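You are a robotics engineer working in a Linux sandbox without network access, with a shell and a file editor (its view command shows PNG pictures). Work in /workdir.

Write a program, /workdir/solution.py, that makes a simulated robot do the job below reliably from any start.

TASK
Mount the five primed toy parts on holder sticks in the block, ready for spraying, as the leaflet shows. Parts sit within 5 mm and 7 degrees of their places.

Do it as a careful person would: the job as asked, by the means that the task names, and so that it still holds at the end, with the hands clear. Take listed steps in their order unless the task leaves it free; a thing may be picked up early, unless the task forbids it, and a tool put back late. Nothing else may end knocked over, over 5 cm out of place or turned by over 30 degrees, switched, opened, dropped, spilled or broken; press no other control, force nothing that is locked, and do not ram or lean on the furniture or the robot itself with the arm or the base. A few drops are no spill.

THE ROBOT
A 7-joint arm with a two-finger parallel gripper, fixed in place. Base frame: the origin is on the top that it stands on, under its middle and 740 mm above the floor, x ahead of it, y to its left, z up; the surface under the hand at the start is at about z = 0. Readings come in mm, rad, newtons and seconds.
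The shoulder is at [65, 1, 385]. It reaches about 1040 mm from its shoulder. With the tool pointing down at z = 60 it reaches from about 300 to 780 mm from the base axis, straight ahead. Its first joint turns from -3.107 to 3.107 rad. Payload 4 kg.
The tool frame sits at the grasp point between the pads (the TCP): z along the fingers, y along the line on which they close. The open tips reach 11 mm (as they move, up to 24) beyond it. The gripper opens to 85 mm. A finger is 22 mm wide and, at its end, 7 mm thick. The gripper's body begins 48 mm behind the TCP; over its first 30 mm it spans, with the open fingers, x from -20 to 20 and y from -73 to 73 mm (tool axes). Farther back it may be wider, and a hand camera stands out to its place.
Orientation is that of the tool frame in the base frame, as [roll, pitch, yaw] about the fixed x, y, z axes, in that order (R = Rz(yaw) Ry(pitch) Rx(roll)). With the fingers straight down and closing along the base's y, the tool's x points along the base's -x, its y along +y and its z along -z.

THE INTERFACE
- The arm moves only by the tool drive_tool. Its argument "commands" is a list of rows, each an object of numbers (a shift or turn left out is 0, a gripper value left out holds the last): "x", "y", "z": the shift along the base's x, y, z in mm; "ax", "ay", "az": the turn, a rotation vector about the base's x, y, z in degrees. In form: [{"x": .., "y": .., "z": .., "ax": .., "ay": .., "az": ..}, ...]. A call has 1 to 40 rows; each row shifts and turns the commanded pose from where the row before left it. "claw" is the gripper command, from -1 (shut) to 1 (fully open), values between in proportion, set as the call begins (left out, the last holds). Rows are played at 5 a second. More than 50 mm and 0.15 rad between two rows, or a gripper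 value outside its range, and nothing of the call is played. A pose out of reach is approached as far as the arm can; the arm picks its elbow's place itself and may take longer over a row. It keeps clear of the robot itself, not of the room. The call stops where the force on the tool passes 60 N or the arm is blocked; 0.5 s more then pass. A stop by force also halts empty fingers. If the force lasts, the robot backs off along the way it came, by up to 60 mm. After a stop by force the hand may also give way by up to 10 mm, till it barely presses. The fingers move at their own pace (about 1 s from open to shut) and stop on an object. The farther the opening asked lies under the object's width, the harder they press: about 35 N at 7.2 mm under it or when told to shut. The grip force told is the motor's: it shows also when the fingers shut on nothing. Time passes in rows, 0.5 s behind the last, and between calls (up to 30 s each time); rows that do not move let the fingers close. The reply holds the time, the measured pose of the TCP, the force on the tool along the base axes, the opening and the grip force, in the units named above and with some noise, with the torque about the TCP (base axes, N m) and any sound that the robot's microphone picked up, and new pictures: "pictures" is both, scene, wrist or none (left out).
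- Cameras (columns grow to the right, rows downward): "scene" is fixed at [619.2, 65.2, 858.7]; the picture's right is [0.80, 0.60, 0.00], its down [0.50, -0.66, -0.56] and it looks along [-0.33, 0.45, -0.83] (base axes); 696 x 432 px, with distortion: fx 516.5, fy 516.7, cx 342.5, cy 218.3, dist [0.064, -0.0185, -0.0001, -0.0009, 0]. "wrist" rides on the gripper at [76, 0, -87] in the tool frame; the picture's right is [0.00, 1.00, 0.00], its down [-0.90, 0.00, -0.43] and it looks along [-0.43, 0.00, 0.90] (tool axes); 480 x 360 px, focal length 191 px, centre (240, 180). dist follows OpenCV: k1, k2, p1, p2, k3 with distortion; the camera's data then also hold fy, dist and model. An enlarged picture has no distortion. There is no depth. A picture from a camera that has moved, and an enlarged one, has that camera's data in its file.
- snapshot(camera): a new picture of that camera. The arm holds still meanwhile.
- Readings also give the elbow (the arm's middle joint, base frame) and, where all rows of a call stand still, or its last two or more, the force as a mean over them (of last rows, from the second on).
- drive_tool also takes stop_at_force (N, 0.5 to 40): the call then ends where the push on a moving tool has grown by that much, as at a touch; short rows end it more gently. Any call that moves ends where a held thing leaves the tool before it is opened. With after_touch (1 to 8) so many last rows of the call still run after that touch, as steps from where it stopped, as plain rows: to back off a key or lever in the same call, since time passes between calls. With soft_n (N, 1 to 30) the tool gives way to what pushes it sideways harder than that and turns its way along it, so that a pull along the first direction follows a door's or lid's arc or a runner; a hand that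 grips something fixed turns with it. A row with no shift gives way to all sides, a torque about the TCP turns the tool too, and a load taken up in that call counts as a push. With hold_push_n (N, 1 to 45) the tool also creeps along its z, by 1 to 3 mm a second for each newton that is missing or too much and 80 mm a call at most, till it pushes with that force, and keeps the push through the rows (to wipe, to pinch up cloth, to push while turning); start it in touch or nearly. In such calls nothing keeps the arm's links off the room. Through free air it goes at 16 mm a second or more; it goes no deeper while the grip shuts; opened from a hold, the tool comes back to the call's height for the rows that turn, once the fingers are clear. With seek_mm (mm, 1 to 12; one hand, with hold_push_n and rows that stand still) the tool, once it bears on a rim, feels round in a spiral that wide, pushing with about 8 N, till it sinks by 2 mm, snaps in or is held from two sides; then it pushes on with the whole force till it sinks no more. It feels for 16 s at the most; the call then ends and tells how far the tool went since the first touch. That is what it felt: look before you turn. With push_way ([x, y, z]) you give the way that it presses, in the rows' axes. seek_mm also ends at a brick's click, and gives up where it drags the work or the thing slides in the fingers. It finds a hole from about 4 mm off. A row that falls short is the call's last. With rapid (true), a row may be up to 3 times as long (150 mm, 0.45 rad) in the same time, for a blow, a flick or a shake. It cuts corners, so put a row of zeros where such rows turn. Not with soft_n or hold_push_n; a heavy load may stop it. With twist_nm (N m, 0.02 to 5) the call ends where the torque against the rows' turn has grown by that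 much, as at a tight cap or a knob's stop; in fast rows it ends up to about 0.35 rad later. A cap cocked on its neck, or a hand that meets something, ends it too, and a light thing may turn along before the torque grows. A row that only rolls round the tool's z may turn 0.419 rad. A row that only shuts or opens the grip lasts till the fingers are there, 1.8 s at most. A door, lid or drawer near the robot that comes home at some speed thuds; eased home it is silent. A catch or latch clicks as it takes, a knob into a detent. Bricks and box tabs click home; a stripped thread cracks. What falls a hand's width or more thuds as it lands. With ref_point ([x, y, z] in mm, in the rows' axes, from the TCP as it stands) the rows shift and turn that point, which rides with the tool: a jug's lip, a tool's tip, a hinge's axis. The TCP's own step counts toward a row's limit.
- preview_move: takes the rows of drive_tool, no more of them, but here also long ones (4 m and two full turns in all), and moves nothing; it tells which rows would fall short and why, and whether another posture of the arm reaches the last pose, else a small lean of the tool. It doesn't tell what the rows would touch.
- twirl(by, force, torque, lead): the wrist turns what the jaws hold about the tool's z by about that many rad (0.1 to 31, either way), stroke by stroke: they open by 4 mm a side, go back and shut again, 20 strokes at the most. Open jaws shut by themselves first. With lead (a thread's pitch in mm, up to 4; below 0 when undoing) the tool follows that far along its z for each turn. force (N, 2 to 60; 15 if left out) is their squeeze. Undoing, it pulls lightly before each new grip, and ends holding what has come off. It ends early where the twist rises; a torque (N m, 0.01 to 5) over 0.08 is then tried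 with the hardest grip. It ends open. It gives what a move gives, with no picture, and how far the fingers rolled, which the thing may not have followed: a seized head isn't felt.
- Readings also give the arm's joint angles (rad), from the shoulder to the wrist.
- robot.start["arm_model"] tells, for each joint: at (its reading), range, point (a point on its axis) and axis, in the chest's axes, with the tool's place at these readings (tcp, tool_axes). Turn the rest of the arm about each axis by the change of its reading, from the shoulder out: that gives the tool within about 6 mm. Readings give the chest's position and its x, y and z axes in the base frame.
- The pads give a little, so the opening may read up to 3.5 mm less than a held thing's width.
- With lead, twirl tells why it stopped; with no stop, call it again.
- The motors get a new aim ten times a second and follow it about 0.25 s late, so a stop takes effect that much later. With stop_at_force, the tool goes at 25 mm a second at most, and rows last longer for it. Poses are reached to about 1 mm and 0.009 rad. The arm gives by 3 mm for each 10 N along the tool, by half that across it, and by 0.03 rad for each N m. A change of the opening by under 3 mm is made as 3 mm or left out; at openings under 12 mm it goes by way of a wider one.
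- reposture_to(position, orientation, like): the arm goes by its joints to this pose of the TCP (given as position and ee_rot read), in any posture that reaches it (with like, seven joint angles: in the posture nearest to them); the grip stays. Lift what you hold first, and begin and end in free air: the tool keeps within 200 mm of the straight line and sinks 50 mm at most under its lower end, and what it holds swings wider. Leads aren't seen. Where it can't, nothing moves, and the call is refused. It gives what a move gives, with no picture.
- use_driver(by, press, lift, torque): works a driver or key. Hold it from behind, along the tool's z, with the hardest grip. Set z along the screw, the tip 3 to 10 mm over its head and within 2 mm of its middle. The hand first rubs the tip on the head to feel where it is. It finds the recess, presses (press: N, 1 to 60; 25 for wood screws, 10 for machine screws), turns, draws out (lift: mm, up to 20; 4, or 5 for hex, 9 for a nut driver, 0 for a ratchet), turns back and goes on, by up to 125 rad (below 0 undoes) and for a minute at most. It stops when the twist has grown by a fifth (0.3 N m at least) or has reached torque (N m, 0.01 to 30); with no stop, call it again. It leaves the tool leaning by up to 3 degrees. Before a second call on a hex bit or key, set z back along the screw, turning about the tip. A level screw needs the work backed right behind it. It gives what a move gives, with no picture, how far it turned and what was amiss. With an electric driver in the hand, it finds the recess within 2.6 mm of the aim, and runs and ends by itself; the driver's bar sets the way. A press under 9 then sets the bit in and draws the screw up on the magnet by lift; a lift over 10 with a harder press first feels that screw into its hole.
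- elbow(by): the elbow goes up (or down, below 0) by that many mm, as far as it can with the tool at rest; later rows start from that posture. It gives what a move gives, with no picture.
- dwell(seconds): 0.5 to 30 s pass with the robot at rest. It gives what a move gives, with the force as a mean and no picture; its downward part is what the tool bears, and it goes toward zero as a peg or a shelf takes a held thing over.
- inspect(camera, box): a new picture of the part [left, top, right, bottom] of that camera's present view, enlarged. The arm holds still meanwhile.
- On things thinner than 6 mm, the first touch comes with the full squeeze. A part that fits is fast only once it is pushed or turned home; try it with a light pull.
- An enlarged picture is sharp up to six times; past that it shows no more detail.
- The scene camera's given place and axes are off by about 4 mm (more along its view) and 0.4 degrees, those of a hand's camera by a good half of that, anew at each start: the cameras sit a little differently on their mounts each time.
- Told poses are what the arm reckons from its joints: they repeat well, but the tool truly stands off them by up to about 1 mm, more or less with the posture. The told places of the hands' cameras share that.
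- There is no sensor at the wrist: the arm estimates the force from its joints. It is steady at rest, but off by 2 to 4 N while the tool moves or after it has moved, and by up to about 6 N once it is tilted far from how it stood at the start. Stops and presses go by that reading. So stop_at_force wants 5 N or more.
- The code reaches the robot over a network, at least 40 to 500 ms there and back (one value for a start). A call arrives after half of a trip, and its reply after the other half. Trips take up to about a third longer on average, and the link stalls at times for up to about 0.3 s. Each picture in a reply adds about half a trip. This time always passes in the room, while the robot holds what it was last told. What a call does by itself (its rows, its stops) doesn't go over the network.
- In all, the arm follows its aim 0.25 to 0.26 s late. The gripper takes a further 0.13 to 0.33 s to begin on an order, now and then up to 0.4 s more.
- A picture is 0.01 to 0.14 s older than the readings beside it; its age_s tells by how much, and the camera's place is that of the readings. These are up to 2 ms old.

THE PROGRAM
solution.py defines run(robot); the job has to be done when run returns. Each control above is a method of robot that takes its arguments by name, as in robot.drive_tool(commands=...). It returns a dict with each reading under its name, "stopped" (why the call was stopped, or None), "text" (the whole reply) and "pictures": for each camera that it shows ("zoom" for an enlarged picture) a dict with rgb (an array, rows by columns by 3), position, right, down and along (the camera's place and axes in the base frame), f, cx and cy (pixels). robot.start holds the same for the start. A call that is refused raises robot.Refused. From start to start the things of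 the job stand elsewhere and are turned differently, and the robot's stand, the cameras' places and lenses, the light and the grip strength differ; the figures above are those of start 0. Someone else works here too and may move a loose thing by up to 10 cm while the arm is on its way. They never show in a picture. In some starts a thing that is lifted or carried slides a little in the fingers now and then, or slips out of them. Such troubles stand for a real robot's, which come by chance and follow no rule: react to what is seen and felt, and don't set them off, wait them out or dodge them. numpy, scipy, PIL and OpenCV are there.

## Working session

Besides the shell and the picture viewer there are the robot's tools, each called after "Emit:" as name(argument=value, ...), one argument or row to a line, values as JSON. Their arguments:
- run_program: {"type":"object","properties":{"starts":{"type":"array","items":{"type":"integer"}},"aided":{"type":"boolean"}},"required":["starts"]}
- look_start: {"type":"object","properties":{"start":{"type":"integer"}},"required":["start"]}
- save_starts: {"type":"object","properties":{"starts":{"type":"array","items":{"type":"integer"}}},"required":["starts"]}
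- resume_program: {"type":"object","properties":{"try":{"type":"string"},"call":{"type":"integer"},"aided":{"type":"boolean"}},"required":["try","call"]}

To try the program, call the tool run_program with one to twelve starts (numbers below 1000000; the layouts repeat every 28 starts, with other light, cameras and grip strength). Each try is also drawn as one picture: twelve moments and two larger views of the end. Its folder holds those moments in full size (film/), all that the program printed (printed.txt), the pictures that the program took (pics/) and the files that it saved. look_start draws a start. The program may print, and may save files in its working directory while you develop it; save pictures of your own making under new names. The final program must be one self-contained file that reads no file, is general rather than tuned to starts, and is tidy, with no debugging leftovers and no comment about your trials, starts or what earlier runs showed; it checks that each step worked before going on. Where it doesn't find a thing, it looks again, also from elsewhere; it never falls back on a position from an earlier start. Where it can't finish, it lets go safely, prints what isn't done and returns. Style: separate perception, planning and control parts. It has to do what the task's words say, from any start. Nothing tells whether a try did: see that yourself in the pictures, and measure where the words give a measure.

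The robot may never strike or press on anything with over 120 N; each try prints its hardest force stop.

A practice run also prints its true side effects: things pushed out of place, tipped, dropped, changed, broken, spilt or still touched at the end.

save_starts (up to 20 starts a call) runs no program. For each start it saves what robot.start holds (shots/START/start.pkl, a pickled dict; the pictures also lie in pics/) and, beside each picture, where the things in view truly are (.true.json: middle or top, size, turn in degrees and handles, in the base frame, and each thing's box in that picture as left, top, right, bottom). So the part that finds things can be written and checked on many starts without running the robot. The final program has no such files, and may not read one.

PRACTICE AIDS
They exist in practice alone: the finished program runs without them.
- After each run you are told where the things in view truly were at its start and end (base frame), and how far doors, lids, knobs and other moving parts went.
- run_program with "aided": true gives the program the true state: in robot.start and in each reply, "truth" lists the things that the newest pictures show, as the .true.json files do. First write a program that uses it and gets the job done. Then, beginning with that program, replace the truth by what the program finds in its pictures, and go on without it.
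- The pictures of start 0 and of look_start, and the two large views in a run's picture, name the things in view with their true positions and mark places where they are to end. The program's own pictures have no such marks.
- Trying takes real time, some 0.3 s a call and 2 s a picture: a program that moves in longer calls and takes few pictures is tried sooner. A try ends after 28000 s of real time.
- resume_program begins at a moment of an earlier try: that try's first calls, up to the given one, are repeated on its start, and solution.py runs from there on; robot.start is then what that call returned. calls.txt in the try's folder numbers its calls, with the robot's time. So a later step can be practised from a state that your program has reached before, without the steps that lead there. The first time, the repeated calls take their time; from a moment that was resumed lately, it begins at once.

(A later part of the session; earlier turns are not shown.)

```bash
cd /workdir; cat src/3_planning.py
```

```text
# ======================================================================================================================
# Planning
# ======================================================================================================================

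class Kinematics:
    """The arm's joints: exact from angles to poses, and close to exact from poses to angles."""
    UPPER_ARM, FOREARM, HAND = 420.8, 314.3, 309.5
    SWIVELS = np.radians([0, -20, 20, -40, 40, -60, 60])

    def __init__(self, start):
        model, chest = start["arm_model"], np.array(start["chest position"])
        self.at, self.axes = np.array(model["at"]), unit(np.array(model["axis"]))
        self.points = np.array(model["point"]) + chest
        self.tool = pose_of(np.array(model["tcp"]) + chest, np.array(model["tool_axes"]).T)
        self.low, self.high = np.array(model["range"]).T
        self.shoulder = np.append(self.points[0, :2], self.points[1, 2])

    def forward(self, angles):
        """The tool's pose, and a point and the axis of each joint."""
        so_far, points, axes = np.eye(4), [], []
        for i, (point, axis) in enumerate(zip(self.points, self.axes)):
            rotation = turn(np.multiply.outer(angles[..., i] - self.at[i], axis))
            so_far = so_far @ pose_of(point - rotation @ point, rotation)
            points.append(carried(so_far, [point])[..., 0, :])
            axes.append(so_far[..., :3, :3] @ axis)
        return so_far @ self.tool, np.stack(points, -2), np.stack(axes, -2)

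    def links(self, angles):
        """The tool's pose, the elbow and the wrist."""
        tool, points, _ = self.forward(angles)
        return tool, points[..., 3, :], place_of(tool) - self.HAND * axis_of(tool)

    def postures(self, poses):
        """For each pose, the angles (n, k, 7) of k postures, what each costs, their elbows and the wrist."""
        wrist = place_of(poses) - self.HAND * axis_of(poses)
        way = unit(wrist - self.shoulder)[:, None]
        span = np.linalg.norm(wrist - self.shoulder, axis=-1)[:, None]
        a, b = self.UPPER_ARM, self.FOREARM
        bend = np.arccos(np.clip((span ** 2 - a * a - b * b) / (2 * a * b), -1, 1))
        lean = np.arccos(np.clip((span ** 2 + a * a - b * b) / (2 * a * span), -1, 1))[..., None]
        above = unit(UP - way * way[..., 2:])
        out = above * np.cos(self.SWIVELS)[:, None] + np.cross(way, above) * np.sin(self.SWIVELS)[:, None]
        upper = way * np.cos(lean) + out * np.sin(lean)
        elbow = self.shoulder + a * upper
        side = np.where(dot(upper[..., :2], way[..., :2]) < 0, -1, 1)
        q1, q2 = np.arctan2(side * upper[..., 1], side * upper[..., 0]), side * np.arccos(upper[..., 2])
        frame = yawed(q1) @ pitched(q2)
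        fore = np.einsum("nkji,nkj->nki", frame, wrist[:, None] - elbow)
        q3, q4 = -np.arctan2(fore[..., 1], fore[..., 0]), bend + 0 * q1
        rest = np.swapaxes(frame @ yawed(-q3) @ pitched(q4), -1, -2) @ poses[:, None, :3, :3] @ yawed(np.pi)
        angles = np.concatenate([np.stack([
            q1, q2, q3, q4, -np.arctan2(s * rest[..., 1, 2], s * rest[..., 0, 2]),
            s * np.arccos(np.clip(rest[..., 2, 2], -1, 1)), -np.arctan2(s * rest[..., 2, 1], -s * rest[..., 2, 0]),
        ], -1) for s in (1, -1)], 1)
        room = np.minimum(angles - self.low, self.high - angles) * [1, 1, 1, 2, 1, 1, 1]
        room[..., 3] = np.minimum(room[..., 3], (angles[..., 3] - 0.2) * 0.7)
        cost = (np.tile(self.SWIVELS, 2) ** 2 + 8 * (np.maximum(0.45 - room, 0) ** 2).sum(-1)
                + 6 * np.maximum(0.3 - abs(angles[..., 5]), 0) ** 2)
        return angles, np.where(room.min(-1) > 0.08, cost, np.inf), np.tile(elbow, (1, 2, 1)), wrist

    def solve(self, angles, target, whole_pose=True):
        """Angles near the given ones that bring the tool to the target, or only its TCP there, by the big joints."""
        angles = angles.copy()
        rows, joints = (6, list(range(7))) if whole_pose else (3, [0, 1, 2, 3])
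        for _ in range(8):
            tool, points, axes = self.forward(angles)
            shift, rotation = pose_error(tool, target)
            jacobian = np.vstack([np.cross(axes, place_of(tool) - points).T / 300, axes.T])[:rows, joints]
            damping = (1e-3 if whole_pose else 3e-2) * np.eye(rows)
            step = jacobian.T @ np.linalg.solve(jacobian @ jacobian.T + damping, np.r_[shift / 300, rotation][:rows])
            angles[joints] += step / max(1, abs(step).max() / 0.3)
            angles = np.clip(angles, self.low + 0.03, self.high - 0.03)
        return angles


@lru_cache(maxsize=None)
def hand_model(opening, closing_to):
    """The hand's boxes with a margin on all but the fingers, and points on the fingers and on the rest."""
    fingers, rest = hand_boxes(opening, closing_to)
    rest = [b.grown(3) for b in rest + [HAND_CAMERA_BOX]]
    return (fingers + rest, np.vstack([b.rim_points(12) for b in fingers]), np.vstack([b.rim_points(30) for b in rest]))


def nearest(boxes, points):
    return np.min([b.distance(points) for b in boxes], 0)


class Space:
    """The things in the arm's way, and how far a pose keeps from them."""

    def __init__(self, world, without=(), ground=TABLE):
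        self.floors = [ground, world.board.solid] + ([world.block.solid] if world.block else [])
        self.tall = STAND + [world.leaflet.solid.grown(4) if world.leaflet else UNDER_LEAFLET_HEIGHT]
        self.balls = balls_of(thing for thing in world.things if thing not in without)
        if world.rack_known:
            saddles = carried(world.board.pose, SADDLES)
            self.balls = np.vstack([self.balls, np.c_[saddles, np.full(len(saddles), SADDLE_RADIUS)]])
            self.tall.append(WALL.moved(world.board.pose))

    def hand_room(self, poses, opening, closing_to=None):
        """The room under the finger tips, and the least room anywhere else round the hand."""
        boxes, finger_points, other_points = hand_model(round(opening), closing_to and round(closing_to))
        fingers, others = carried(poses, finger_points), carried(poses, other_points)
        room = np.minimum(nearest(self.tall + [ARM_BASE], fingers).min(-1),
                          nearest(self.floors + self.tall + [ARM_BASE], others).min(-1))
        if len(self.balls):
            room = np.minimum(room, (nearest(boxes, carried(inverse(poses), self.balls[:, :3])) - self.balls[:, 3]).min(-1))
        return nearest(self.floors, fingers).min(-1), room

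    def arm_room(self, shoulder, elbow, wrist):
        along = np.linspace(0, 1, 8)[:, None]
        elbow, wrist = elbow[..., None, :], wrist[..., None, :]
        points = np.concatenate([shoulder + (elbow - shoulder) * along[2:], elbow + (wrist - elbow) * along], -2)
        return nearest(self.floors + self.tall, points).min(-1) - 62

    def thing_room(self, kind, poses):
        """The room round a thing of that kind: from the floors, and from all else."""
        centres, radii = carried(poses, np.outer(kind.balls[:, 0], UP)), kind.balls[:, 1]
        room = (nearest(self.tall + [ARM_BASE], centres) - radii).min(-1)
        if len(self.balls):
            gaps = np.linalg.norm(centres[..., None, :] - self.balls[:, :3], axis=-1) - self.balls[:, 3]
            room = np.minimum(room, (gaps.min(-1) - radii).min(-1))
        return (nearest(self.floors, centres) - radii).min(-1), room


@dataclass
class Stance:
    """A tool pose, with the pose from which it is approached and the arm's angles there."""
    cost: float
    pose: np.ndarray
    hover: np.ndarray
    angles: np.ndarray


@dataclass
class Grasp:
    stance: Stance
    thing: Thing

    @property
    def held(self):
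        """The thing in the tool's frame."""
        return Thing(self.thing.kind, inverse(self.stance.pose) @ self.thing.pose)


def open_width(kind):
    """The opening with which a thing is approached and left."""
    return 26.0 if kind in STICKS else kind.width + 13


class Planner:
    HOVER = 55.0
    SPINS = all_round(10)

    def __init__(self, kinematics, scene_eye):
        self.kinematics, self.scene_eye = kinematics, scene_eye
        self.shunned = []  # tool poses that led to trouble

    def stances(self, space, poses, hovers, opening, near, extra=0.0, closing_to=None, keep=1):
        """The best few of the tool poses that the arm can take up, coming from their hovers."""
        _, cost, elbow, wrist = self.kinematics.postures(poses)
        angles, hover_cost, hover_elbow, hover_wrist = self.kinematics.postures(hovers)
        cost = cost + hover_cost + 0.12 * abs(angles - near).sum(-1) + np.reshape(extra, (-1, 1))
        for pose in self.shunned:
            cost += 2 * np.exp(-(((poses - pose)[:, :3] / [0.4, 0.4, 0.4, 40]) ** 2).sum((1, 2)))[:, None]
        order = np.argsort(cost.min(1))[:np.isfinite(cost.min(1)).sum()]
        found = []
        for batch in np.split(order, range(48, len(order), 48)):
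            if not len(batch) or (len(found) >= keep and found[keep - 1].cost <= cost[batch[0]].min()):
                break
            tips, room = space.hand_room(poses[batch], opening, closing_to)
            arm = np.minimum(space.arm_room(self.kinematics.shoulder, elbow[batch], wrist[batch, None]),
                             space.arm_room(self.kinematics.shoulder, hover_elbow[batch], hover_wrist[batch, None]))
            total = cost[batch] + np.where(arm > 5, np.maximum(1 - arm / 40, 0), np.inf)
            total += np.where((tips > 1) & (room > 1), 3 * np.maximum(1 - room / 12, 0) ** 2, np.inf)[:, None]
            for i, options in zip(batch, total):
                if np.isfinite(options.min()) and min(space.hand_room(hovers[i], opening)) > 6:
                    found.append(Stance(options.min(), poses[i], hovers[i], angles[i, options.argmin()]))
            found.sort(key=lambda s: s.cost)
        return found[:keep]

    def viewpoint(self, space, target, distance, headings, slant, near):
        """A stance from which the hand camera looks down at a target, about as far off, turned and slanted as asked."""
        heading, off, slants, reach = np.array(list(product(
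            headings, np.radians([0, -15, 15, -35, 35, -70, 70]), range(-45, 46, 15), distance * np.array([1, 1.3])))).T
        rotation = yawed(heading + off) @ turn(np.outer(np.pi + np.radians(slants), [1, 0, 0]))
        poses = pose_of(target - reach[:, None] * rotation[..., 2], rotation) @ inverse(SIGHT_PAST_FINGERS)
        extra = abs(abs(slants) - slant) / 30 + 2 * abs(off) + 2 * (reach / distance - 1)
        return next(iter(self.stances(space, poses, poses, 85, near, extra)), None)

    def grasps(self, world, thing, near, keep=150):
        """Ways to take hold of a thing where it is, best first."""
        kind, axis = thing.kind, axis_of(thing.pose)
        is_stick = kind in STICKS
        first = np.arctan2(axis[1], axis[0]) + np.pi / 2
        heading, slope, tilt = np.array(list(product(
            first + np.radians(np.arange(0, 360, 15)), np.radians([0, -8, 8, -16, 16, -24, 24] if is_stick else [0]),
            np.radians(np.arange(-70, 71, 5 if is_stick else 10))))).T
        closing = np.c_[np.cos(heading) * np.cos(slope), np.sin(heading) * np.cos(slope), np.sin(slope)]
        skew = abs(90 - degrees_between(closing, axis))
        if is_stick:
            closing = unit(closing - np.outer(closing @ axis, axis))
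        down = unit(closing * closing[:, 2:] - UP)
        z = down * np.cos(tilt)[:, None] + np.cross(closing, down) * np.sin(tilt)[:, None]
        rotation = np.stack([np.cross(closing, z), closing, z], -1)
        tip_unseen = rotation[..., 0] @ axis > 0
        extra = 3 * abs(slope) + (1.0 * tip_unseen if is_stick else skew / 15 + 0.5 * tilt ** 2)
        extra += is_stick * np.maximum(degrees_between(z, -axis) - 75, 0) / 10
        usable = skew < (7.6 if is_stick else 62)
        rotation, extra = rotation[usable], extra[usable]
        poses, costs = [], []
        for height in self.grip_heights(kind):
            at = pose_of(place_of(thing.pose) + axis * height, rotation)
            depth = self.grip_depth(world, kind, at)
            poses.append(shifted(at, -axis_of(at) * depth[:, None]))
            costs.append(extra + self.shallow_cost(kind, depth, rotation, axis) + abs(height - kind.waist) / 60)
        poses, costs = np.concatenate(poses), np.concatenate(costs)
        straight_up, drawn_back = shifted(poses, UP * self.HOVER), shifted(poses, -axis_of(poses) * self.HOVER)
        found = self.stances(Space(world, [thing]), np.concatenate([poses, poses]), np.concatenate([straight_up, drawn_back]),
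                             open_width(kind), near, np.r_[costs, costs + 1], kind.width, keep)
        return [Grasp(stance, thing) for stance in found]

    @staticmethod
    def grip_heights(kind):
        return kind.waist + np.array([-24, -12, -6, -3, 0, 3, 7]) if kind in STICKS else [kind.waist]

    @staticmethod
    def grip_depth(world, kind, at):
        """How far beyond the TCP the gripped spot lies when the fingers reach as deep as the floor lets them."""
        fingers, _ = hand_boxes(open_width(kind), kind.width)
        corners = carried(at, np.vstack([b.rim_points(100) for b in fingers]))
        too_low = world.floor_at(corners) + (2.0 if kind in STICKS else 3.5) - corners[..., 2]
        return np.maximum(too_low.max(-1) / -axis_of(at)[:, 2], 8.0)

    @staticmethod
    def shallow_cost(kind, depth, rotation, axis):
        """The cost of holding a thing near the rim of the pads."""
        inside = finger_reach(kind.width) - depth
        if kind in PARTS:
            return np.where(inside > 3, np.maximum(10 - inside, 0) / 5, np.inf)
        across = abs(rotation[..., 2] @ axis)
        corner = inside * np.sqrt(1 - across ** 2) + 11 * across
        return np.where(corner > 4.5, np.maximum(11 - corner, 0) / 2.5, np.inf)

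    def placing(self, space, held, poses, near, extra):
        """The best stance that puts the held thing in one of the poses, in the scene camera's sight if it can."""
        tools = poses @ inverse(held.pose)
        eyes = carried(inverse(tools), [self.scene_eye])[:, 0]
        hidden = np.min([b.entry(eyes, unit(place_of(held.pose) - eyes)) for b in hand_model(40, None)[0]], 0) < np.inf
        extra = extra + (1.5 if held.kind in STICKS else 0.6) * hidden + 0.7 * np.radians(degrees_between(axis_of(tools), -UP)) ** 4 / 2
        hovers = shifted(tools, UP * self.HOVER)
        return next(iter(self.stances(space, tools, hovers, open_width(held.kind), near, extra, held.kind.width)), None)

    def mounting(self, space, world, held, hole, near):
        """The best stance that mounts the held thing; a stick may be let go a little above the hole's bottom."""
        gaps = np.array([0, 3, 6, 9] if held.kind in STICKS else [0])
        poses = pose_of(world.seat(held.kind, hole) + np.outer(gaps, UP)[:, None], self.SPINS).reshape(-1, 4, 4)
        return self.placing(space, held, poses, near, np.repeat(gaps, len(self.SPINS)) / 8)

    def free_spots(self, space, world):
        """A few places on the board, and their costs, that have room round them and are easy to reach."""
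        spots = carried(world.board.pose, grid((290, 100), 20)) + UP * 20
        room = nearest(space.floors[2:] + space.tall + [ARM_BASE], spots)
        room = np.minimum(room, (np.linalg.norm(spots[:, None] - space.balls[:, :3], axis=-1) - space.balls[:, 3]).min(1))
        costs = (np.maximum(90 - room, 0) / 25) ** 2 + ((np.linalg.norm(spots[:, :2], axis=1) - 540) / 150) ** 2
        chosen = []
        for i in np.argsort(costs):
            if len(chosen) < 4 and room[i] > 35 and all(np.linalg.norm(spots[i] - spots[j]) > 70 for j in chosen):
                chosen.append(i)
        return zip(spots[chosen], costs[chosen])

    def setting_down(self, space, world, held, near, upright):
        """The best stance that stands the held thing on the board, or lays it there with its top towards the robot."""
        kind, poses, costs = held.kind, [], []
        lying = all_round(20) @ pitched(kind.lying_tilt)
        closing = np.arctan2(held.pose[1, 0], held.pose[1, 1])
        rotations = self.SPINS if upright else np.concatenate([lying @ yawed(side - closing) for side in (0, np.pi)])
        for spot, cost in self.free_spots(space, world):
            axes = rotations[:, :, 2]
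            feet = (spot - axes * kind.length / 2) * [1, 1, 0] + np.outer(BOARD_TOP + kind.depth_under(axes), UP)
            poses += [pose_of(feet + UP * gap, rotations) for gap in (0.5, 3.5, 6.5)]
            blocked = np.where(space.thing_room(kind, poses[-1])[1] > 8, 0, np.inf)
            blocked[world.block.solid.distance(feet) < 15] = np.inf
            costs += [cost + blocked + gap + 1.5 * (1 + axes[:, :2] @ unit(spot[:2])) * (not upright) for gap in (0, 1, 3)]
        return self.placing(space, held, np.concatenate(poses), near, np.concatenate(costs)) if poses else None

    def destinations(self, world, kind, without=()):
        """Where a held thing may go, each with its extra cost and the planning of a stance for it."""
        space = Space(world, without)
        for rank, hole in enumerate(world.free_holes(kind)):
            yield 3.0 * rank, hole, lambda held, near, hole=hole: self.mounting(space, world, held, hole, near)
        for upright in (True, False) if kind in PARTS else (False,):
            yield 6.0 if upright else 12.0, None, lambda held, near, up=upright: self.setting_down(space, world, held, near, up)

    def delivery(self, world, held, near):
        """The hole (None for the board) and the stance that a held thing is best brought to."""
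        best = (np.inf, None, None)
        for extra, hole, plan in self.destinations(world, held.kind):
            stance = plan(held, near) if extra < best[0] else None
            if stance and extra + stance.cost < best[0]:
                best = (extra + stance.cost, hole, stance)
        return best[1:]

    def choose_grasp(self, world, kind, near):
        """The grasp on any loose thing of a kind that costs least together with what follows it."""
        choices = [(thing, self.grasps(world, thing, near)) for thing in world.loose if thing.kind is kind]
        trials = [(extra + grasps[0].stance.cost, extra, plan, grasps) for thing, grasps in choices if grasps
                  for extra, _, plan in self.destinations(world, kind, [thing])]
        best = (np.inf, None)
        for _, extra, plan, grasps in sorted(trials, key=lambda trial: trial[0]):
            known = {}
            for grasp in grasps:
                if extra + grasp.stance.cost + 1 >= best[0]:
                    break
                key = tuple(np.round(np.r_[axis_of(grasp.held.pose) * 30, place_of(grasp.held.pose) / 2]))
                if key not in known:
                    known[key] = plan(grasp.held, grasp.stance.angles)
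                if known[key]:
                    best = min(best, (extra + grasp.stance.cost + known[key].cost, grasp), key=lambda b: b[0])
        return best[1]

    def room_along(self, space, angles, opening, held):
        """The tool's places at a series of joint angles, and the least room round arm, hand and held thing there."""
        tools, elbows, wrists = self.kinematics.links(angles)
        rooms = [*space.hand_room(tools, opening), space.arm_room(self.kinematics.shoulder, elbows, wrists)]
        if held:
            rooms += space.thing_room(held.kind, tools @ held.pose)
        return place_of(tools), np.min(rooms, 0)

    def raised(self, angles, height):
        """Angles near the given ones that keep the whole hand above a height."""
        for _ in range(2):
            tool, _, wrist = self.kinematics.links(angles)
            lowest = min(tool[2, 3], wrist[2] - 40, (tool @ HAND_CAMERA)[2, 3] - 10)
            if lowest < height - 5:
                angles = self.kinematics.solve(angles, shifted(tool, UP * (height - lowest)), whole_pose=False)
        return angles

    def waypoints(self, start, goal):
        """The two ends of a way, and angles that it may lead through: over the ends, and at heights between them."""
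        stops = [start, goal]
        for angles, rise in product((start, goal), (35, 90, 180)):
            stops.append(self.kinematics.solve(angles, shifted(self.kinematics.forward(angles)[0], UP * rise)))
        for angles in np.linspace(start, goal, int(abs(goal - start).max() / 0.6) + 3):
            for height in (0, 140, 190, 240, 300, 360, 430, 520):
                angles = self.raised(angles, height)
                if abs(np.array(stops) - angles).max(1).min() > 0.04:
                    stops.append(angles)
        return np.array(stops)

    def route(self, space, start, goal, opening, held=None):
        """A free way from one set of joint angles to another, as the stops between straight joint moves."""
        routes = (self.shortest_route(space, start, goal, opening, held, margin) for margin in (22, 12, 5))
        return next(filter(None, routes), None)

    def shortest_route(self, space, start, goal, opening, held, margin):
        """Keeps a margin from all things, or less near an end that has less."""
        stops = self.waypoints(start, goal)
        places, rooms = self.room_along(space, stops, opening, held)

        def needed_room(at):
            from_ends = np.linalg.norm(at[:, None] - places[:2], axis=-1)
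            return np.minimum((rooms[:2] - 1.5 + from_ends * margin / 180).min(1), margin)

        @lru_cache(maxsize=None)
        def is_clear(i, j):
            steps = np.linspace(stops[i], stops[j], int(turns[i, j] / 0.025) + 3)
            at, room = self.room_along(space, steps, opening, held)
            chord = at[-1] - at[0]
            along = np.clip((at - at[0]) @ chord / (chord @ chord + 1e-6), 0, 1)
            return ((room > needed_room(at)).all() and at[:, 2].min() > at[[0, -1], 2].min() - 35
                    and np.linalg.norm(at - at[0] - np.outer(along, chord), axis=1).max() < 150)

        turns, free = abs(stops[:, None] - stops).max(-1), rooms > needed_room(places)
        costs = 0.3 + turns + np.linalg.norm(places[:, None] - places, axis=-1) / 300
        costs[(turns > 1.6) | ~np.outer(free, free)] = np.inf
        while True:
            distances, towards_goal = dijkstra(costs, indices=1, return_predecessors=True)
            if np.isinf(distances[0]):
                return None
            path = [0]
            while path[-1] != 1:
                path.append(towards_goal[path[-1]])
            blocked = next((leg for leg in zip(path, path[1:]) if not is_clear(*sorted(leg))), None)
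            if not blocked:
                return list(stops[path[1:]])
            costs[blocked] = costs[blocked[::-1]] = np.inf

    def way_out(self, space, pose, angles, opening):
        """Where to draw the open hand straight back to from among things."""
        options = []
        for way, length in product((UP, unit(UP - axis_of(pose)), -axis_of(pose)), (30, 60, 90)):
            path = shifted(pose, np.outer(np.linspace(0, length, length // 5 + 1), way))
            reached = self.kinematics.forward(self.kinematics.solve(angles, path[-1]))[0]
            rooms = np.minimum(*space.hand_room(path, opening))
            merit = 5 * min(rooms[1:].min() - min(rooms[0], 3), 0) + min(rooms[-1], 20) - length / 30
            options.append((merit - np.linalg.norm(pose_error(reached, path[-1])[0]), path[-1]))
        return max(options, key=lambda option: option[0])[1]
```

```bash
cd /workdir; cat src/4_control.py src/5_job.py
```

```text
# ======================================================================================================================
# Control
# ======================================================================================================================

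class Trouble(Exception):
    """A step didn't work out."""


class Arm:
    """Moves the arm and the fingers, and keeps their latest readings."""

    def __init__(self, robot):
        self.robot = robot
        self.kinematics = Kinematics(robot.start)
        self.read(robot.start)

    def read(self, reply):
        self.pose = pose_of(reply["position"], Rotation.from_euler("xyz", reply["ee_rot"]).as_matrix())
        self.angles = np.array(reply["joint angles"])
        self.opening, self.stopped = reply["opening"], reply["stopped"]

    def glide(self, target, pace=20.0, **options):
        """Goes straight to a pose nearby, by `pace` mm a row. Returns whether nothing stopped it."""
        shift, rotation = pose_error(self.pose, target)
        count = int(min(max(np.linalg.norm(shift) / pace, np.linalg.norm(rotation) / 0.08) + 1, 38))
        row = dict(zip(("x", "y", "z", "ax", "ay", "az"), map(float, np.r_[shift, np.degrees(rotation)] / count)))
        self.read(self.robot.drive_tool(commands=[row] * count + [{"x": 0.0}], **options))
        return not self.stopped

    def settle(self, target):
        """Goes to a pose nearby and corrects what is left. Returns whether it got there."""
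        for _ in range(3):
            if not self.glide(target):
                return False
            shift, rotation = map(np.linalg.norm, pose_error(self.pose, target))
            if shift < 0.4 and rotation < 0.006:
                break
        return shift < 1.5 and rotation < 0.025

    def swing(self, angles, splits=2):
        """Moves the joints straight to the angles, in halves if that is refused. Returns whether nothing stopped it."""
        pose = self.kinematics.forward(angles)[0]
        try:
            self.read(self.robot.reposture_to(position=place_of(pose).tolist(), like=angles.tolist(),
                                              orientation=Rotation.from_matrix(pose[:3, :3]).as_euler("xyz").tolist()))
        except self.robot.Refused:
            if not splits:
                raise
            return self.swing((self.angles + angles) / 2, splits - 1) and self.swing(angles, splits - 1)
        return not self.stopped

    def open_to(self, width):
        self.read(self.robot.drive_tool(commands=[{"x": 0.0}], claw=float(np.clip(width / 42.5 - 1, -1, 1))))

    def solids(self):
        """The hand and the arm as boxes."""
        fingers, rest = hand_boxes(self.opening)
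        boxes = [b.grown(1.5).moved(self.pose) for b in fingers + rest + [HAND_CAMERA_BOX]]
        joints = [self.kinematics.shoulder, *self.kinematics.links(self.angles)[1:]]
        for a, b in zip(joints, joints[1:]):
            frame = pose_of(a, aligning(UP, unit(b - a)))
            boxes.append(box((-55, 55), (-55, 55), (-45, np.linalg.norm(b - a) + 45), frame))
        return boxes + [ARM_BASE]


class Eyes:
    """Takes pictures with the two cameras."""

    def __init__(self, robot, arm):
        self.robot, self.arm = robot, arm
        self.scene, self.wrist = Camera("scene"), Camera("wrist")
        self.wrist_mount = inverse(arm.pose) @ self.lens(self.wrist, as_at_start=True).told

    def lens(self, camera, as_at_start=False):
        lens = Lens(self.robot.start["pictures"][camera.name], camera, self.arm.solids())
        if camera is self.wrist and not as_at_start:
            lens.told = self.arm.pose @ self.wrist_mount
        return lens

    def look(self, camera, points=None, margin=15.0):
        """A new picture, enlarged to show the points and some mm round them."""
        lens = self.lens(camera)
        if points is not None:
            pixels, rim = lens.project(points), margin / lens.pixel_size(points)[:, None]
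            low, high = np.clip([(pixels - rim).min(0), (pixels + rim).max(0)], 0, lens.size)
            size = lens.size * max(((high - low) / lens.size).max(), 1 / 6)
            if size[0] < 0.93 * lens.size[0]:
                corner = np.clip((low + high - size) / 2, 0, lens.size - size)
                reply = self.robot.inspect(camera=camera.name, box=np.round([*corner, *corner + size]).astype(int).tolist())
                return View(reply["pictures"]["zoom"], camera, lens.blinds)
        return View(self.robot.snapshot(camera=camera.name)["pictures"][camera.name], camera, lens.blinds)
# ======================================================================================================================
# The job
# ======================================================================================================================

class Job:
    MOST_TROUBLES, MOST_TRIPS = 14, 30
    SEEN, FAINT = 0.3, 0.22  # the matches from which a thing counts as found, and as still there
    WELL_SEATED, SEATED = (3.3, 4.5), (5.0, 7.0)  # how far (mm, degrees) a thing should be, and may be, off its place
    PROBES = np.array([(0, 0, 0), (0, 0, 0), (1.5, 0, 0), (-0.8, 1.3, 0), (-0.8, -1.3, 0)])  # aims round a mouth

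    def __init__(self, robot):
        self.robot = robot
        self.arm = Arm(robot)
        self.eyes = Eyes(robot, self.arm)
        self.planner = Planner(self.arm.kinematics, self.eyes.lens(self.eyes.scene).eye)
        self.world = None
        self.held = None  # in the tool's frame
        self.calibrated = False
        self.false_alarms = 0
        self.mountings = Counter()  # how often each seat has been filled

    def run(self):
        troubles = trips = 0
        surveyed = current = False
        while troubles < self.MOST_TROUBLES and trips < self.MOST_TRIPS:
            try:
                if not current:
                    self.survey()
                    surveyed = current = True
                kind = self.held.kind if self.held else self.next_kind()
                if kind:
                    trips, surveyed = trips + 1, False
                    if self.held or self.fetch(kind):
                        self.deliver()
                elif surveyed:
                    break
                else:
                    current = False
            except (Trouble, self.robot.Refused) as trouble:
                print("Trouble:", trouble)
                troubles, current = troubles + 1, False
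        self.wind_up()

    def next_kind(self):
        """The first step of the leaflet that is open and has its things at hand."""
        at_hand = {thing.kind for thing in self.world.loose}
        return next((kind for kind in KIT if kind in at_hand and self.world.free_holes(kind)), None)

    def wind_up(self):
        """Leaves the hand empty and clear, and tells what isn't done."""
        try:
            if self.held:
                stances = (self.planner.setting_down(Space(self.world), self.world, self.held, self.arm.angles, upright)
                           for upright in (self.held.kind in PARTS, False))
                self.set_down(next(filter(None, stances), None))
            self.rise_to(300)
        except (Trouble, self.robot.Refused) as trouble:
            print("Trouble:", trouble)
        done = [kind for kind, _ in self.world.mounted] if self.world else []
        missing = [f"{count - done.count(kind)} x {kind.name}" for kind, count in KIT.items() if done.count(kind) < count]
        print("Not mounted: " + ", ".join(missing) if missing else "All five parts are mounted.")

    # Moving

    def check_grip(self):
        if self.held and self.arm.opening < 0.6 * self.held.kind.width:
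            name, self.held = self.held.kind.name, None
            raise Trouble(f"the {name} has left the fingers")

    def check_move(self, arrived):
        self.check_grip()
        if not arrived:
            raise Trouble(f"a move fell short ({self.arm.stopped})")

    def rise_to(self, height):
        if self.arm.pose[2, 3] < height:
            self.arm.glide(shifted(self.arm.pose, UP * (height - self.arm.pose[2, 3])), pace=40)

    def travel(self, stance):
        """Brings the tool to a stance's hover."""
        if not stance:
            raise Trouble("no pose of the arm is free for the next step")
        space = Space(self.world, ground=UNDER_PART_HEIGHT)  # loose things may have been moved into the way
        route = self.planner.route(space, self.arm.angles, stance.angles, self.arm.opening, self.held)
        self.planner.shunned.append(stance.pose)
        if not route:
            self.rise_to(self.arm.pose[2, 3] + 60)
            raise Trouble("no free way to the next pose")
        for angles in route:
            self.check_move(self.arm.swing(angles))
        self.planner.shunned.pop()

    def let_go(self):
        """Opens the fingers round the held thing, which now stands by itself, and draws back."""
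        arm = self.arm
        arm.open_to(open_width(self.held.kind))
        self.held = None
        self.check_move(arm.glide(self.planner.way_out(Space(self.world), arm.pose, arm.angles, arm.opening)))

    # Looking

    def carried_thing(self):
        return Thing(self.held.kind, self.arm.pose @ self.held.pose)

    def in_sight(self):
        return self.world.things + ([self.carried_thing()] if self.held else [])

    def missing(self, *kinds):
        return sum(KIT[kind] for kind in kinds) - sum(thing.kind in kinds for thing in self.in_sight())

    def blinded(self, views):
        for view in views:
            view.add_blinds([t.solid.grown(-1) for t in (self.world.block, self.world.leaflet) if t])
        return views

    def look_at(self, points, margin=15.0):
        return self.blinded([self.eyes.look(camera, points, margin) for camera in (self.eyes.wrist, self.eyes.scene)])

    def look_from(self, target, distance, headings, slant=0):
        self.travel(self.planner.viewpoint(Space(self.world), target, distance, headings, slant, self.arm.angles))

    def look_over_board(self, along=0.0, slant=0):
        board = self.world.board
        self.look_from(carried(board.pose, [(along, 0, 0)])[0], 450, yaw_of(board.pose) + np.array([0, np.pi]), slant)

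    def look_aside(self, side):
        board = self.world.board
        self.look_from(carried(board.pose, [(0, 220 * side, 60)])[0], 450, yaw_of(board.pose) + np.array([0, np.pi]), 15)
        return self.eyes.look(self.eyes.wrist)

    def get_bearings(self):
        """Finds the board, the leaflet and the block, and learns from the block how the cameras truly sit."""
        self.rise_to(380)
        board = find_board([self.eyes.look(self.eyes.scene)])
        if board.match < self.SEEN:
            self.rise_to(self.arm.pose[2, 3] + 100)
            board = find_board([self.eyes.look(camera) for camera in (self.eyes.scene, self.eyes.wrist)])
        if board.match < 0.5 * self.SEEN:
            raise Trouble("the board isn't in sight")
        world = self.world = World(Thing(BOARD, pose_of(board.middle * [1, 1, 0] + UP * BOARD_TOP, yawed(yaw_of(board.pose)))))
        self.look_over_board()
        overview = [self.eyes.look(camera) for camera in (self.eyes.scene, self.eyes.wrist)]
        fit({world.board: ON_THE_LEVEL}, overview[1:], (15, 8, 4, 2))
        fit({world.board: FIXED, self.eyes.scene: SCENE_CAMERA_PLAY}, overview[:1], (15, 8, 4, 2))
        world.leaflet = find_leaflet(overview + [self.look_aside(side) for side in (-1, 1)], world.board)
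        world.block = find_block(overview, world.board)
        scene = self.eyes.look(self.eyes.scene, world.block.solid.rim_points(300), 25)
        close, heading = [], np.arctan2(self.arm.pose[1, 1], self.arm.pose[0, 1])
        for turned, distance, slant in ((0, 230, 0), (2.0, 280, 30), (-2.0, 280, 30)):
            self.look_from(world.block.middle, distance, [heading + turned], slant)
            close.append(self.eyes.look(self.eyes.wrist, world.block.solid.rim_points(300), 25))
        world.block = sweep(BLOCK, [world.block.pose], grid(10, 2), close, 3)[0]
        fit({world.block: ON_THE_LEVEL, self.eyes.wrist: HAND_CAMERA_PLAY}, close, (6, 4, 3, 2, 1, 1, 0.7))
        fit({world.board: ON_THE_LEVEL}, overview[1:], (4, 2))
        fit({world.block: FIXED, world.board: Play((2, 2, 0), (0, 0, 0.3)), self.eyes.scene: SCENE_CAMERA_PLAY},
            [overview[0], scene], (8, 5, 3, 2, 1, 1))
        if min(match_of(world.block, [view])[0] for view in close + [scene]) < self.SEEN:
            self.eyes.wrist.pose, self.eyes.scene.pose = np.eye(4), np.eye(4)
            raise Trouble("the pictures of the block don't agree")
        self.calibrated = True

    def survey(self):
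        """Finds all things anew, and looks from further places while any is missing."""
        if not self.calibrated:
            self.get_bearings()
        if not self.held:
            self.arm.open_to(max(self.arm.opening, 26))
        for along, slant in ((0, 0), (200, 15), (-200, 15), (0, 30)):
            self.look_over_board(along, slant)
            self.take_stock()
            if not self.missing(*KIT):
                return
        print("Not all things are in sight.")

    def take_stock(self):
        world = self.world
        tiles = [carried(world.board.pose, grid((150, 180), 30, (0, 40)) + [x, 0, 0]) for x in (-290, 0, 290)]
        views = [self.eyes.look(camera, tile) for tile in tiles for camera in (self.eyes.wrist, self.eyes.scene)]
        held = [self.carried_thing()] if self.held else []
        block = best_fit([Thing(BLOCK, world.block.pose)], views, (3, 2, 1), others=list(world.mounted.values()) + held)
        if block.match < self.SEEN:
            block = find_block(views, world.board, world.block)
        if block.match < 0.6 * self.SEEN:
            raise Trouble("the block isn't in sight")
        world.block, world.loose = block, []
        self.blinded(views)
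        if world.mounted:
            self.check_seats(held)
        others = self.in_sight()
        sticks = []
        if self.missing(*STICKS):
            sticks = [identify_stick(cork, views, others) for cork in cork_spots(views, world)]
            sticks = [stick for stick in sticks if is_stick_coloured(stick, views, world.board)]
        parts = []
        for middle in round_spots(views, world):
            if sum(part.match > 1.3 * self.SEEN for part in parts) >= self.missing(*PARTS):
                break
            close = self.blinded([self.eyes.look(self.eyes.scene, middle[None], 45)]) + views
            parts.append(identify_part(middle, close, world, PARTS, whiteness(middle, views, world.board), others))
        for thing in sorted(sticks + parts, key=lambda t: -t.match):
            if thing.match > self.FAINT and self.missing(thing.kind) and not overlaps(thing, self.in_sight()):
                world.loose.append(thing)
        lying = [thing.middle for thing in world.loose if thing.kind in STICKS]
        if lying and not world.rack_known:
            if np.median(carried(inverse(world.board.pose), lying)[:, 0]) > 0:
                world.board.pose = world.board.pose @ pose_of(rotation=yawed(np.pi))
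            world.rack_known = True

    def check_seats(self, others):
        """Keeps as mounted only what is seen in its place, or is hidden there."""
        world, capped = self.world, set()
        world.mounted = {key: Thing(key[0], pose_of(world.seat(*key))) for key in world.mounted}
        views = self.look_at(np.vstack([on_axis(thing, (25, thing.kind.length)) for thing in world.mounted.values()]), 30)
        for kind, hole in sorted(world.mounted, key=lambda key: key[0] in STICKS):
            if (kind, hole) in capped:
                continue
            found = follow(world.mounted[kind, hole], views, world.things + others)
            if found.shown > 0.3:
                del world.mounted[kind, hole]
                if found.match < self.FAINT:
                    continue
                self.book(found, hole)
            capped.add((HOLDER[kind], hole))

    def book(self, thing, hole):
        """Enters a thing that was seen at a seat as mounted, or as loose if it has to be mounted anew."""
        key = thing.kind, hole
        off = np.linalg.norm(thing.middle - self.world.seat(*key) - UP * thing.kind.waist)
        limit = self.WELL_SEATED if thing.kind in PARTS and self.mountings[key] < 3 else self.SEATED
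        if off < limit[0] and degrees_between(axis_of(thing.pose), UP) < limit[1]:
            self.world.mounted[key] = thing
        else:
            print(f"A {thing.kind.name} sits askew.")
            self.world.loose.append(thing)

    def check_surroundings(self):
        """Raises trouble if something has been moved since it was last seen."""
        views = self.blinded([self.eyes.look(self.eyes.wrist), self.eyes.look(self.eyes.scene, self.world.board.solid.rim_points(700))])
        others = self.in_sight()
        gone = [thing for thing in self.world.loose + [self.world.block] if has_gone(thing, views, others)]
        if gone and self.false_alarms < 2:
            self.false_alarms += 1
            raise Trouble(f"a {gone[0].kind.name} isn't where it was")

    # Handling

    def fetch(self, kind):
        """Picks up a thing of that kind. Returns False if a closer look calls for a new plan."""
        world, arm = self.world, self.arm
        grasp = self.planner.choose_grasp(world, kind, arm.angles)
        if not grasp:
            raise Trouble(f"no {kind.name} can be gripped")
        planned, stance = grasp.thing, grasp.stance
        arm.open_to(open_width(kind))
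        self.travel(stance)
        self.check_surroundings()
        views, others = self.look_at(planned.balls()[:, :3], 30), [t for t in world.things if t is not planned]
        thing = follow(planned, views, others)
        if kind in PARTS and thing.middle[2] < BLOCK_TOP:
            thing = identify_part(thing.middle + axis_of(thing.pose), views, world, [kind], others=others)
        if thing.match < self.FAINT:
            self.planner.shunned.append(stance.pose)
            raise Trouble(f"the {kind.name} isn't where it was")
        world.loose[world.loose.index(planned)] = thing
        if np.linalg.norm(thing.middle - planned.middle) > 5 or degrees_between(axis_of(thing.pose), axis_of(planned.pose)) > 10:
            return False
        change = pose_of(thing.middle, aligning(axis_of(planned.pose), axis_of(thing.pose))) @ pose_of(-planned.middle)
        target = change @ stance.pose
        way_back = place_of(stance.hover) - place_of(stance.pose)
        self.check_move(arm.glide(shifted(target, way_back * 0.7)))
        arrived = arm.glide(target, pace=5, stop_at_force=12) and arm.settle(target)
        if arrived:
            in_hand = inverse(arm.pose) @ thing.pose
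            arm.open_to(0)
        if not arrived or not -5 < arm.opening - kind.width < (2 if kind in STICKS else 8):
            self.planner.shunned.append(stance.pose)
            opening = arm.opening
            arm.open_to(open_width(kind))
            arm.glide(shifted(arm.pose, way_back))
            raise Trouble(f"the grip on the {kind.name} failed at an opening of {opening:.0f} mm")
        world.loose.remove(thing)
        self.held = Thing(kind, in_hand)
        self.check_move(arm.glide(shifted(arm.pose, UP * 12), pace=6) and arm.glide(shifted(target, way_back + UP * 10)))
        self.measure_held(self.look_at(self.carried_thing().balls()[:, :3], 45))
        return True

    def measure_held(self, views):
        thing = find_held(self.carried_thing(), self.arm.pose, views)
        if thing.match > self.SEEN:
            self.held.pose = inverse(self.arm.pose) @ thing.pose

    def deliver(self):
        hole, stance = self.planner.delivery(self.world, self.held, self.arm.angles)
        if hole is None:
            self.set_down(stance)
        else:
            self.mount(hole, stance)

    def aimed(self, place, axis=UP):
        """The tool pose nearest to the present one that puts the held thing's foot at a place."""
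        thing = self.carried_thing().pose
        return pose_of(place, aligning(axis_of(thing), axis)) @ shifted(self.arm.pose, -place_of(thing))

    def set_down(self, stance):
        self.travel(stance)
        goal = stance.pose @ self.held.pose
        self.check_surroundings()
        self.measure_held(self.look_at(self.carried_thing().balls()[:, :3], 30))
        target = self.aimed(place_of(goal), axis_of(goal))
        self.check_move(self.arm.glide(shifted(target, UP * 30)))
        self.arm.glide(target, pace=4, stop_at_force=12)
        self.check_grip()
        self.world.loose.append(self.carried_thing())
        self.let_go()

    def sight_seat(self, hole):
        """Measures the held thing and its seat in the same pictures. Returns the middle of the hole's or cork's top."""
        world, kind, arm = self.world, self.held.kind, self.arm
        key = HOLDER[kind], hole
        holder = Thing(key[0], world.mounted[key].pose) if kind in PARTS else None
        mouth = world.seat(kind, hole) + UP * (CORK_LENGTH if holder else HOLE_DEPTH)
        spots = np.vstack([self.carried_thing().balls()[:, :3], mouth, world.seat(*key) + UP * HOLE_DEPTH])
        views = self.look_at(spots, 45)
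        views[1].camera = Camera("scene", self.eyes.scene.pose)
        self.measure_held(views)
        thing, block = self.carried_thing(), Thing(BLOCK, world.block.pose)
        plays = {thing: held_play(arm.pose), block: Play((2, 2, 0.7), (0.1, 0.1, 0.5)), views[1].camera: Play((1, 1, 1), (0, 0, 0))}
        others = [t for k, t in world.mounted.items() if k != key] + world.loose + [thing]
        if holder:
            plays[holder] = Play((1.5, 1.5, 0.7), (1, 1, 0))
            others.append(holder)
        fit(plays, views, (3, 2, 1, 0.7), others)
        if block.match < self.FAINT or (holder and holder.match < self.FAINT):
            raise Trouble(f"the seat of the {kind.name} isn't where it was")
        world.block, self.held.pose = block, inverse(arm.pose) @ thing.pose
        if holder:
            world.mounted[key] = holder
            return carried(holder.pose, [UP * holder.kind.length])[0]
        return world.seat(kind, hole) + UP * HOLE_DEPTH

    def mount(self, hole, stance):
        """Brings the held thing onto its seat and lets go, unless it has slid so far that a new plan is needed."""
        world, kind, arm = self.world, self.held.kind, self.arm
        planned = self.held.pose
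        gap = max((stance.pose @ planned)[2, 3] - world.seat(kind, hole)[2], 0) + 0.5

        def plan_holds():
            slid, turned = map(np.linalg.norm, pose_error(planned, self.held.pose))
            seated = self.aimed(world.seat(kind, hole) + UP * gap)
            return slid < 20 and turned < 0.3 and min(Space(world).hand_room(seated, open_width(kind), kind.width)) > 0

        self.travel(stance)
        self.check_surroundings()
        mouth = self.sight_seat(hole)
        for aside in self.PROBES:
            if plan_holds():
                self.check_move(arm.glide(self.aimed(mouth + UP * 8)))
                mouth = self.sight_seat(hole)
            if not plan_holds():
                self.rise_to(stance.hover[2, 3])
                return
            self.check_move(arm.settle(self.aimed(mouth + UP * 3 + aside)))
            start = arm.pose
            if self.push_home(mouth, world.seat(kind, hole) + UP * gap) and self.looks_seated(hole, gap):
                return self.leave_mounted(hole)
            self.rise_to(start[2, 3] + 5)
        self.planner.shunned.append(stance.pose)
        self.rise_to(stance.hover[2, 3])
        raise Trouble(f"the {kind.name} doesn't go onto its seat")

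    def push_home(self, mouth, seat):
        """Lowers the held thing straight from over the mouth, then onto its seat. Returns whether it got there."""
        arm = self.arm
        if arm.glide(shifted(arm.pose, UP * (mouth[2] - 8 - self.carried_thing().pose[2, 3])), pace=2, stop_at_force=16):
            arm.glide(self.aimed(seat), pace=4, stop_at_force=30)
        self.check_grip()
        return self.carried_thing().pose[2, 3] - seat[2] < 3

    def looks_seated(self, hole, gap):
        """Whether the pictures leave the held thing on its seat, and don't show it pushed aside in the fingers."""
        views = self.look_at(self.carried_thing().balls()[:, :3], 30)
        thing = find_held(self.carried_thing(), self.arm.pose, views)
        off = place_of(thing.pose) - self.world.seat(thing.kind, hole)
        return np.linalg.norm(off[:2]) < 4 and off[2] < gap + 6 and degrees_between(axis_of(thing.pose), UP) < 8

    def leave_mounted(self, hole):
        """Lets go of a seated thing and checks that it stays in its place."""
        world, kind = self.world, self.held.kind
        if kind in PARTS:
            self.right_holder(hole)
        placed = Thing(kind, pose_of(world.seat(kind, hole)))
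        self.mountings[kind, hole] += 1
        self.false_alarms = 0
        world.mounted[kind, hole] = placed
        self.let_go()
        thing = follow(placed, self.look_at(placed.balls()[:, :3], 30), world.things)
        if thing.match < self.FAINT:
            raise Trouble(f"the {kind.name} isn't seen on its seat")
        del world.mounted[kind, hole]
        self.book(thing, hole)

    def right_holder(self, hole):
        """A leaning stick has its foot at the wall of its hole: tilting it the other way brings the foot back."""
        holder = self.world.mounted[HOLDER[self.held.kind], hole]
        lean = axis_of(holder.pose) * [1, 1, 0]
        if np.linalg.norm(lean) > 0.018:
            upright = self.arm.pose
            self.arm.glide(shifted(upright, -unit(lean) * 0.018 * holder.kind.length), pace=1)
            self.arm.glide(upright, pace=1)
        self.check_grip()


def run(robot):
    Job(robot).run()
```

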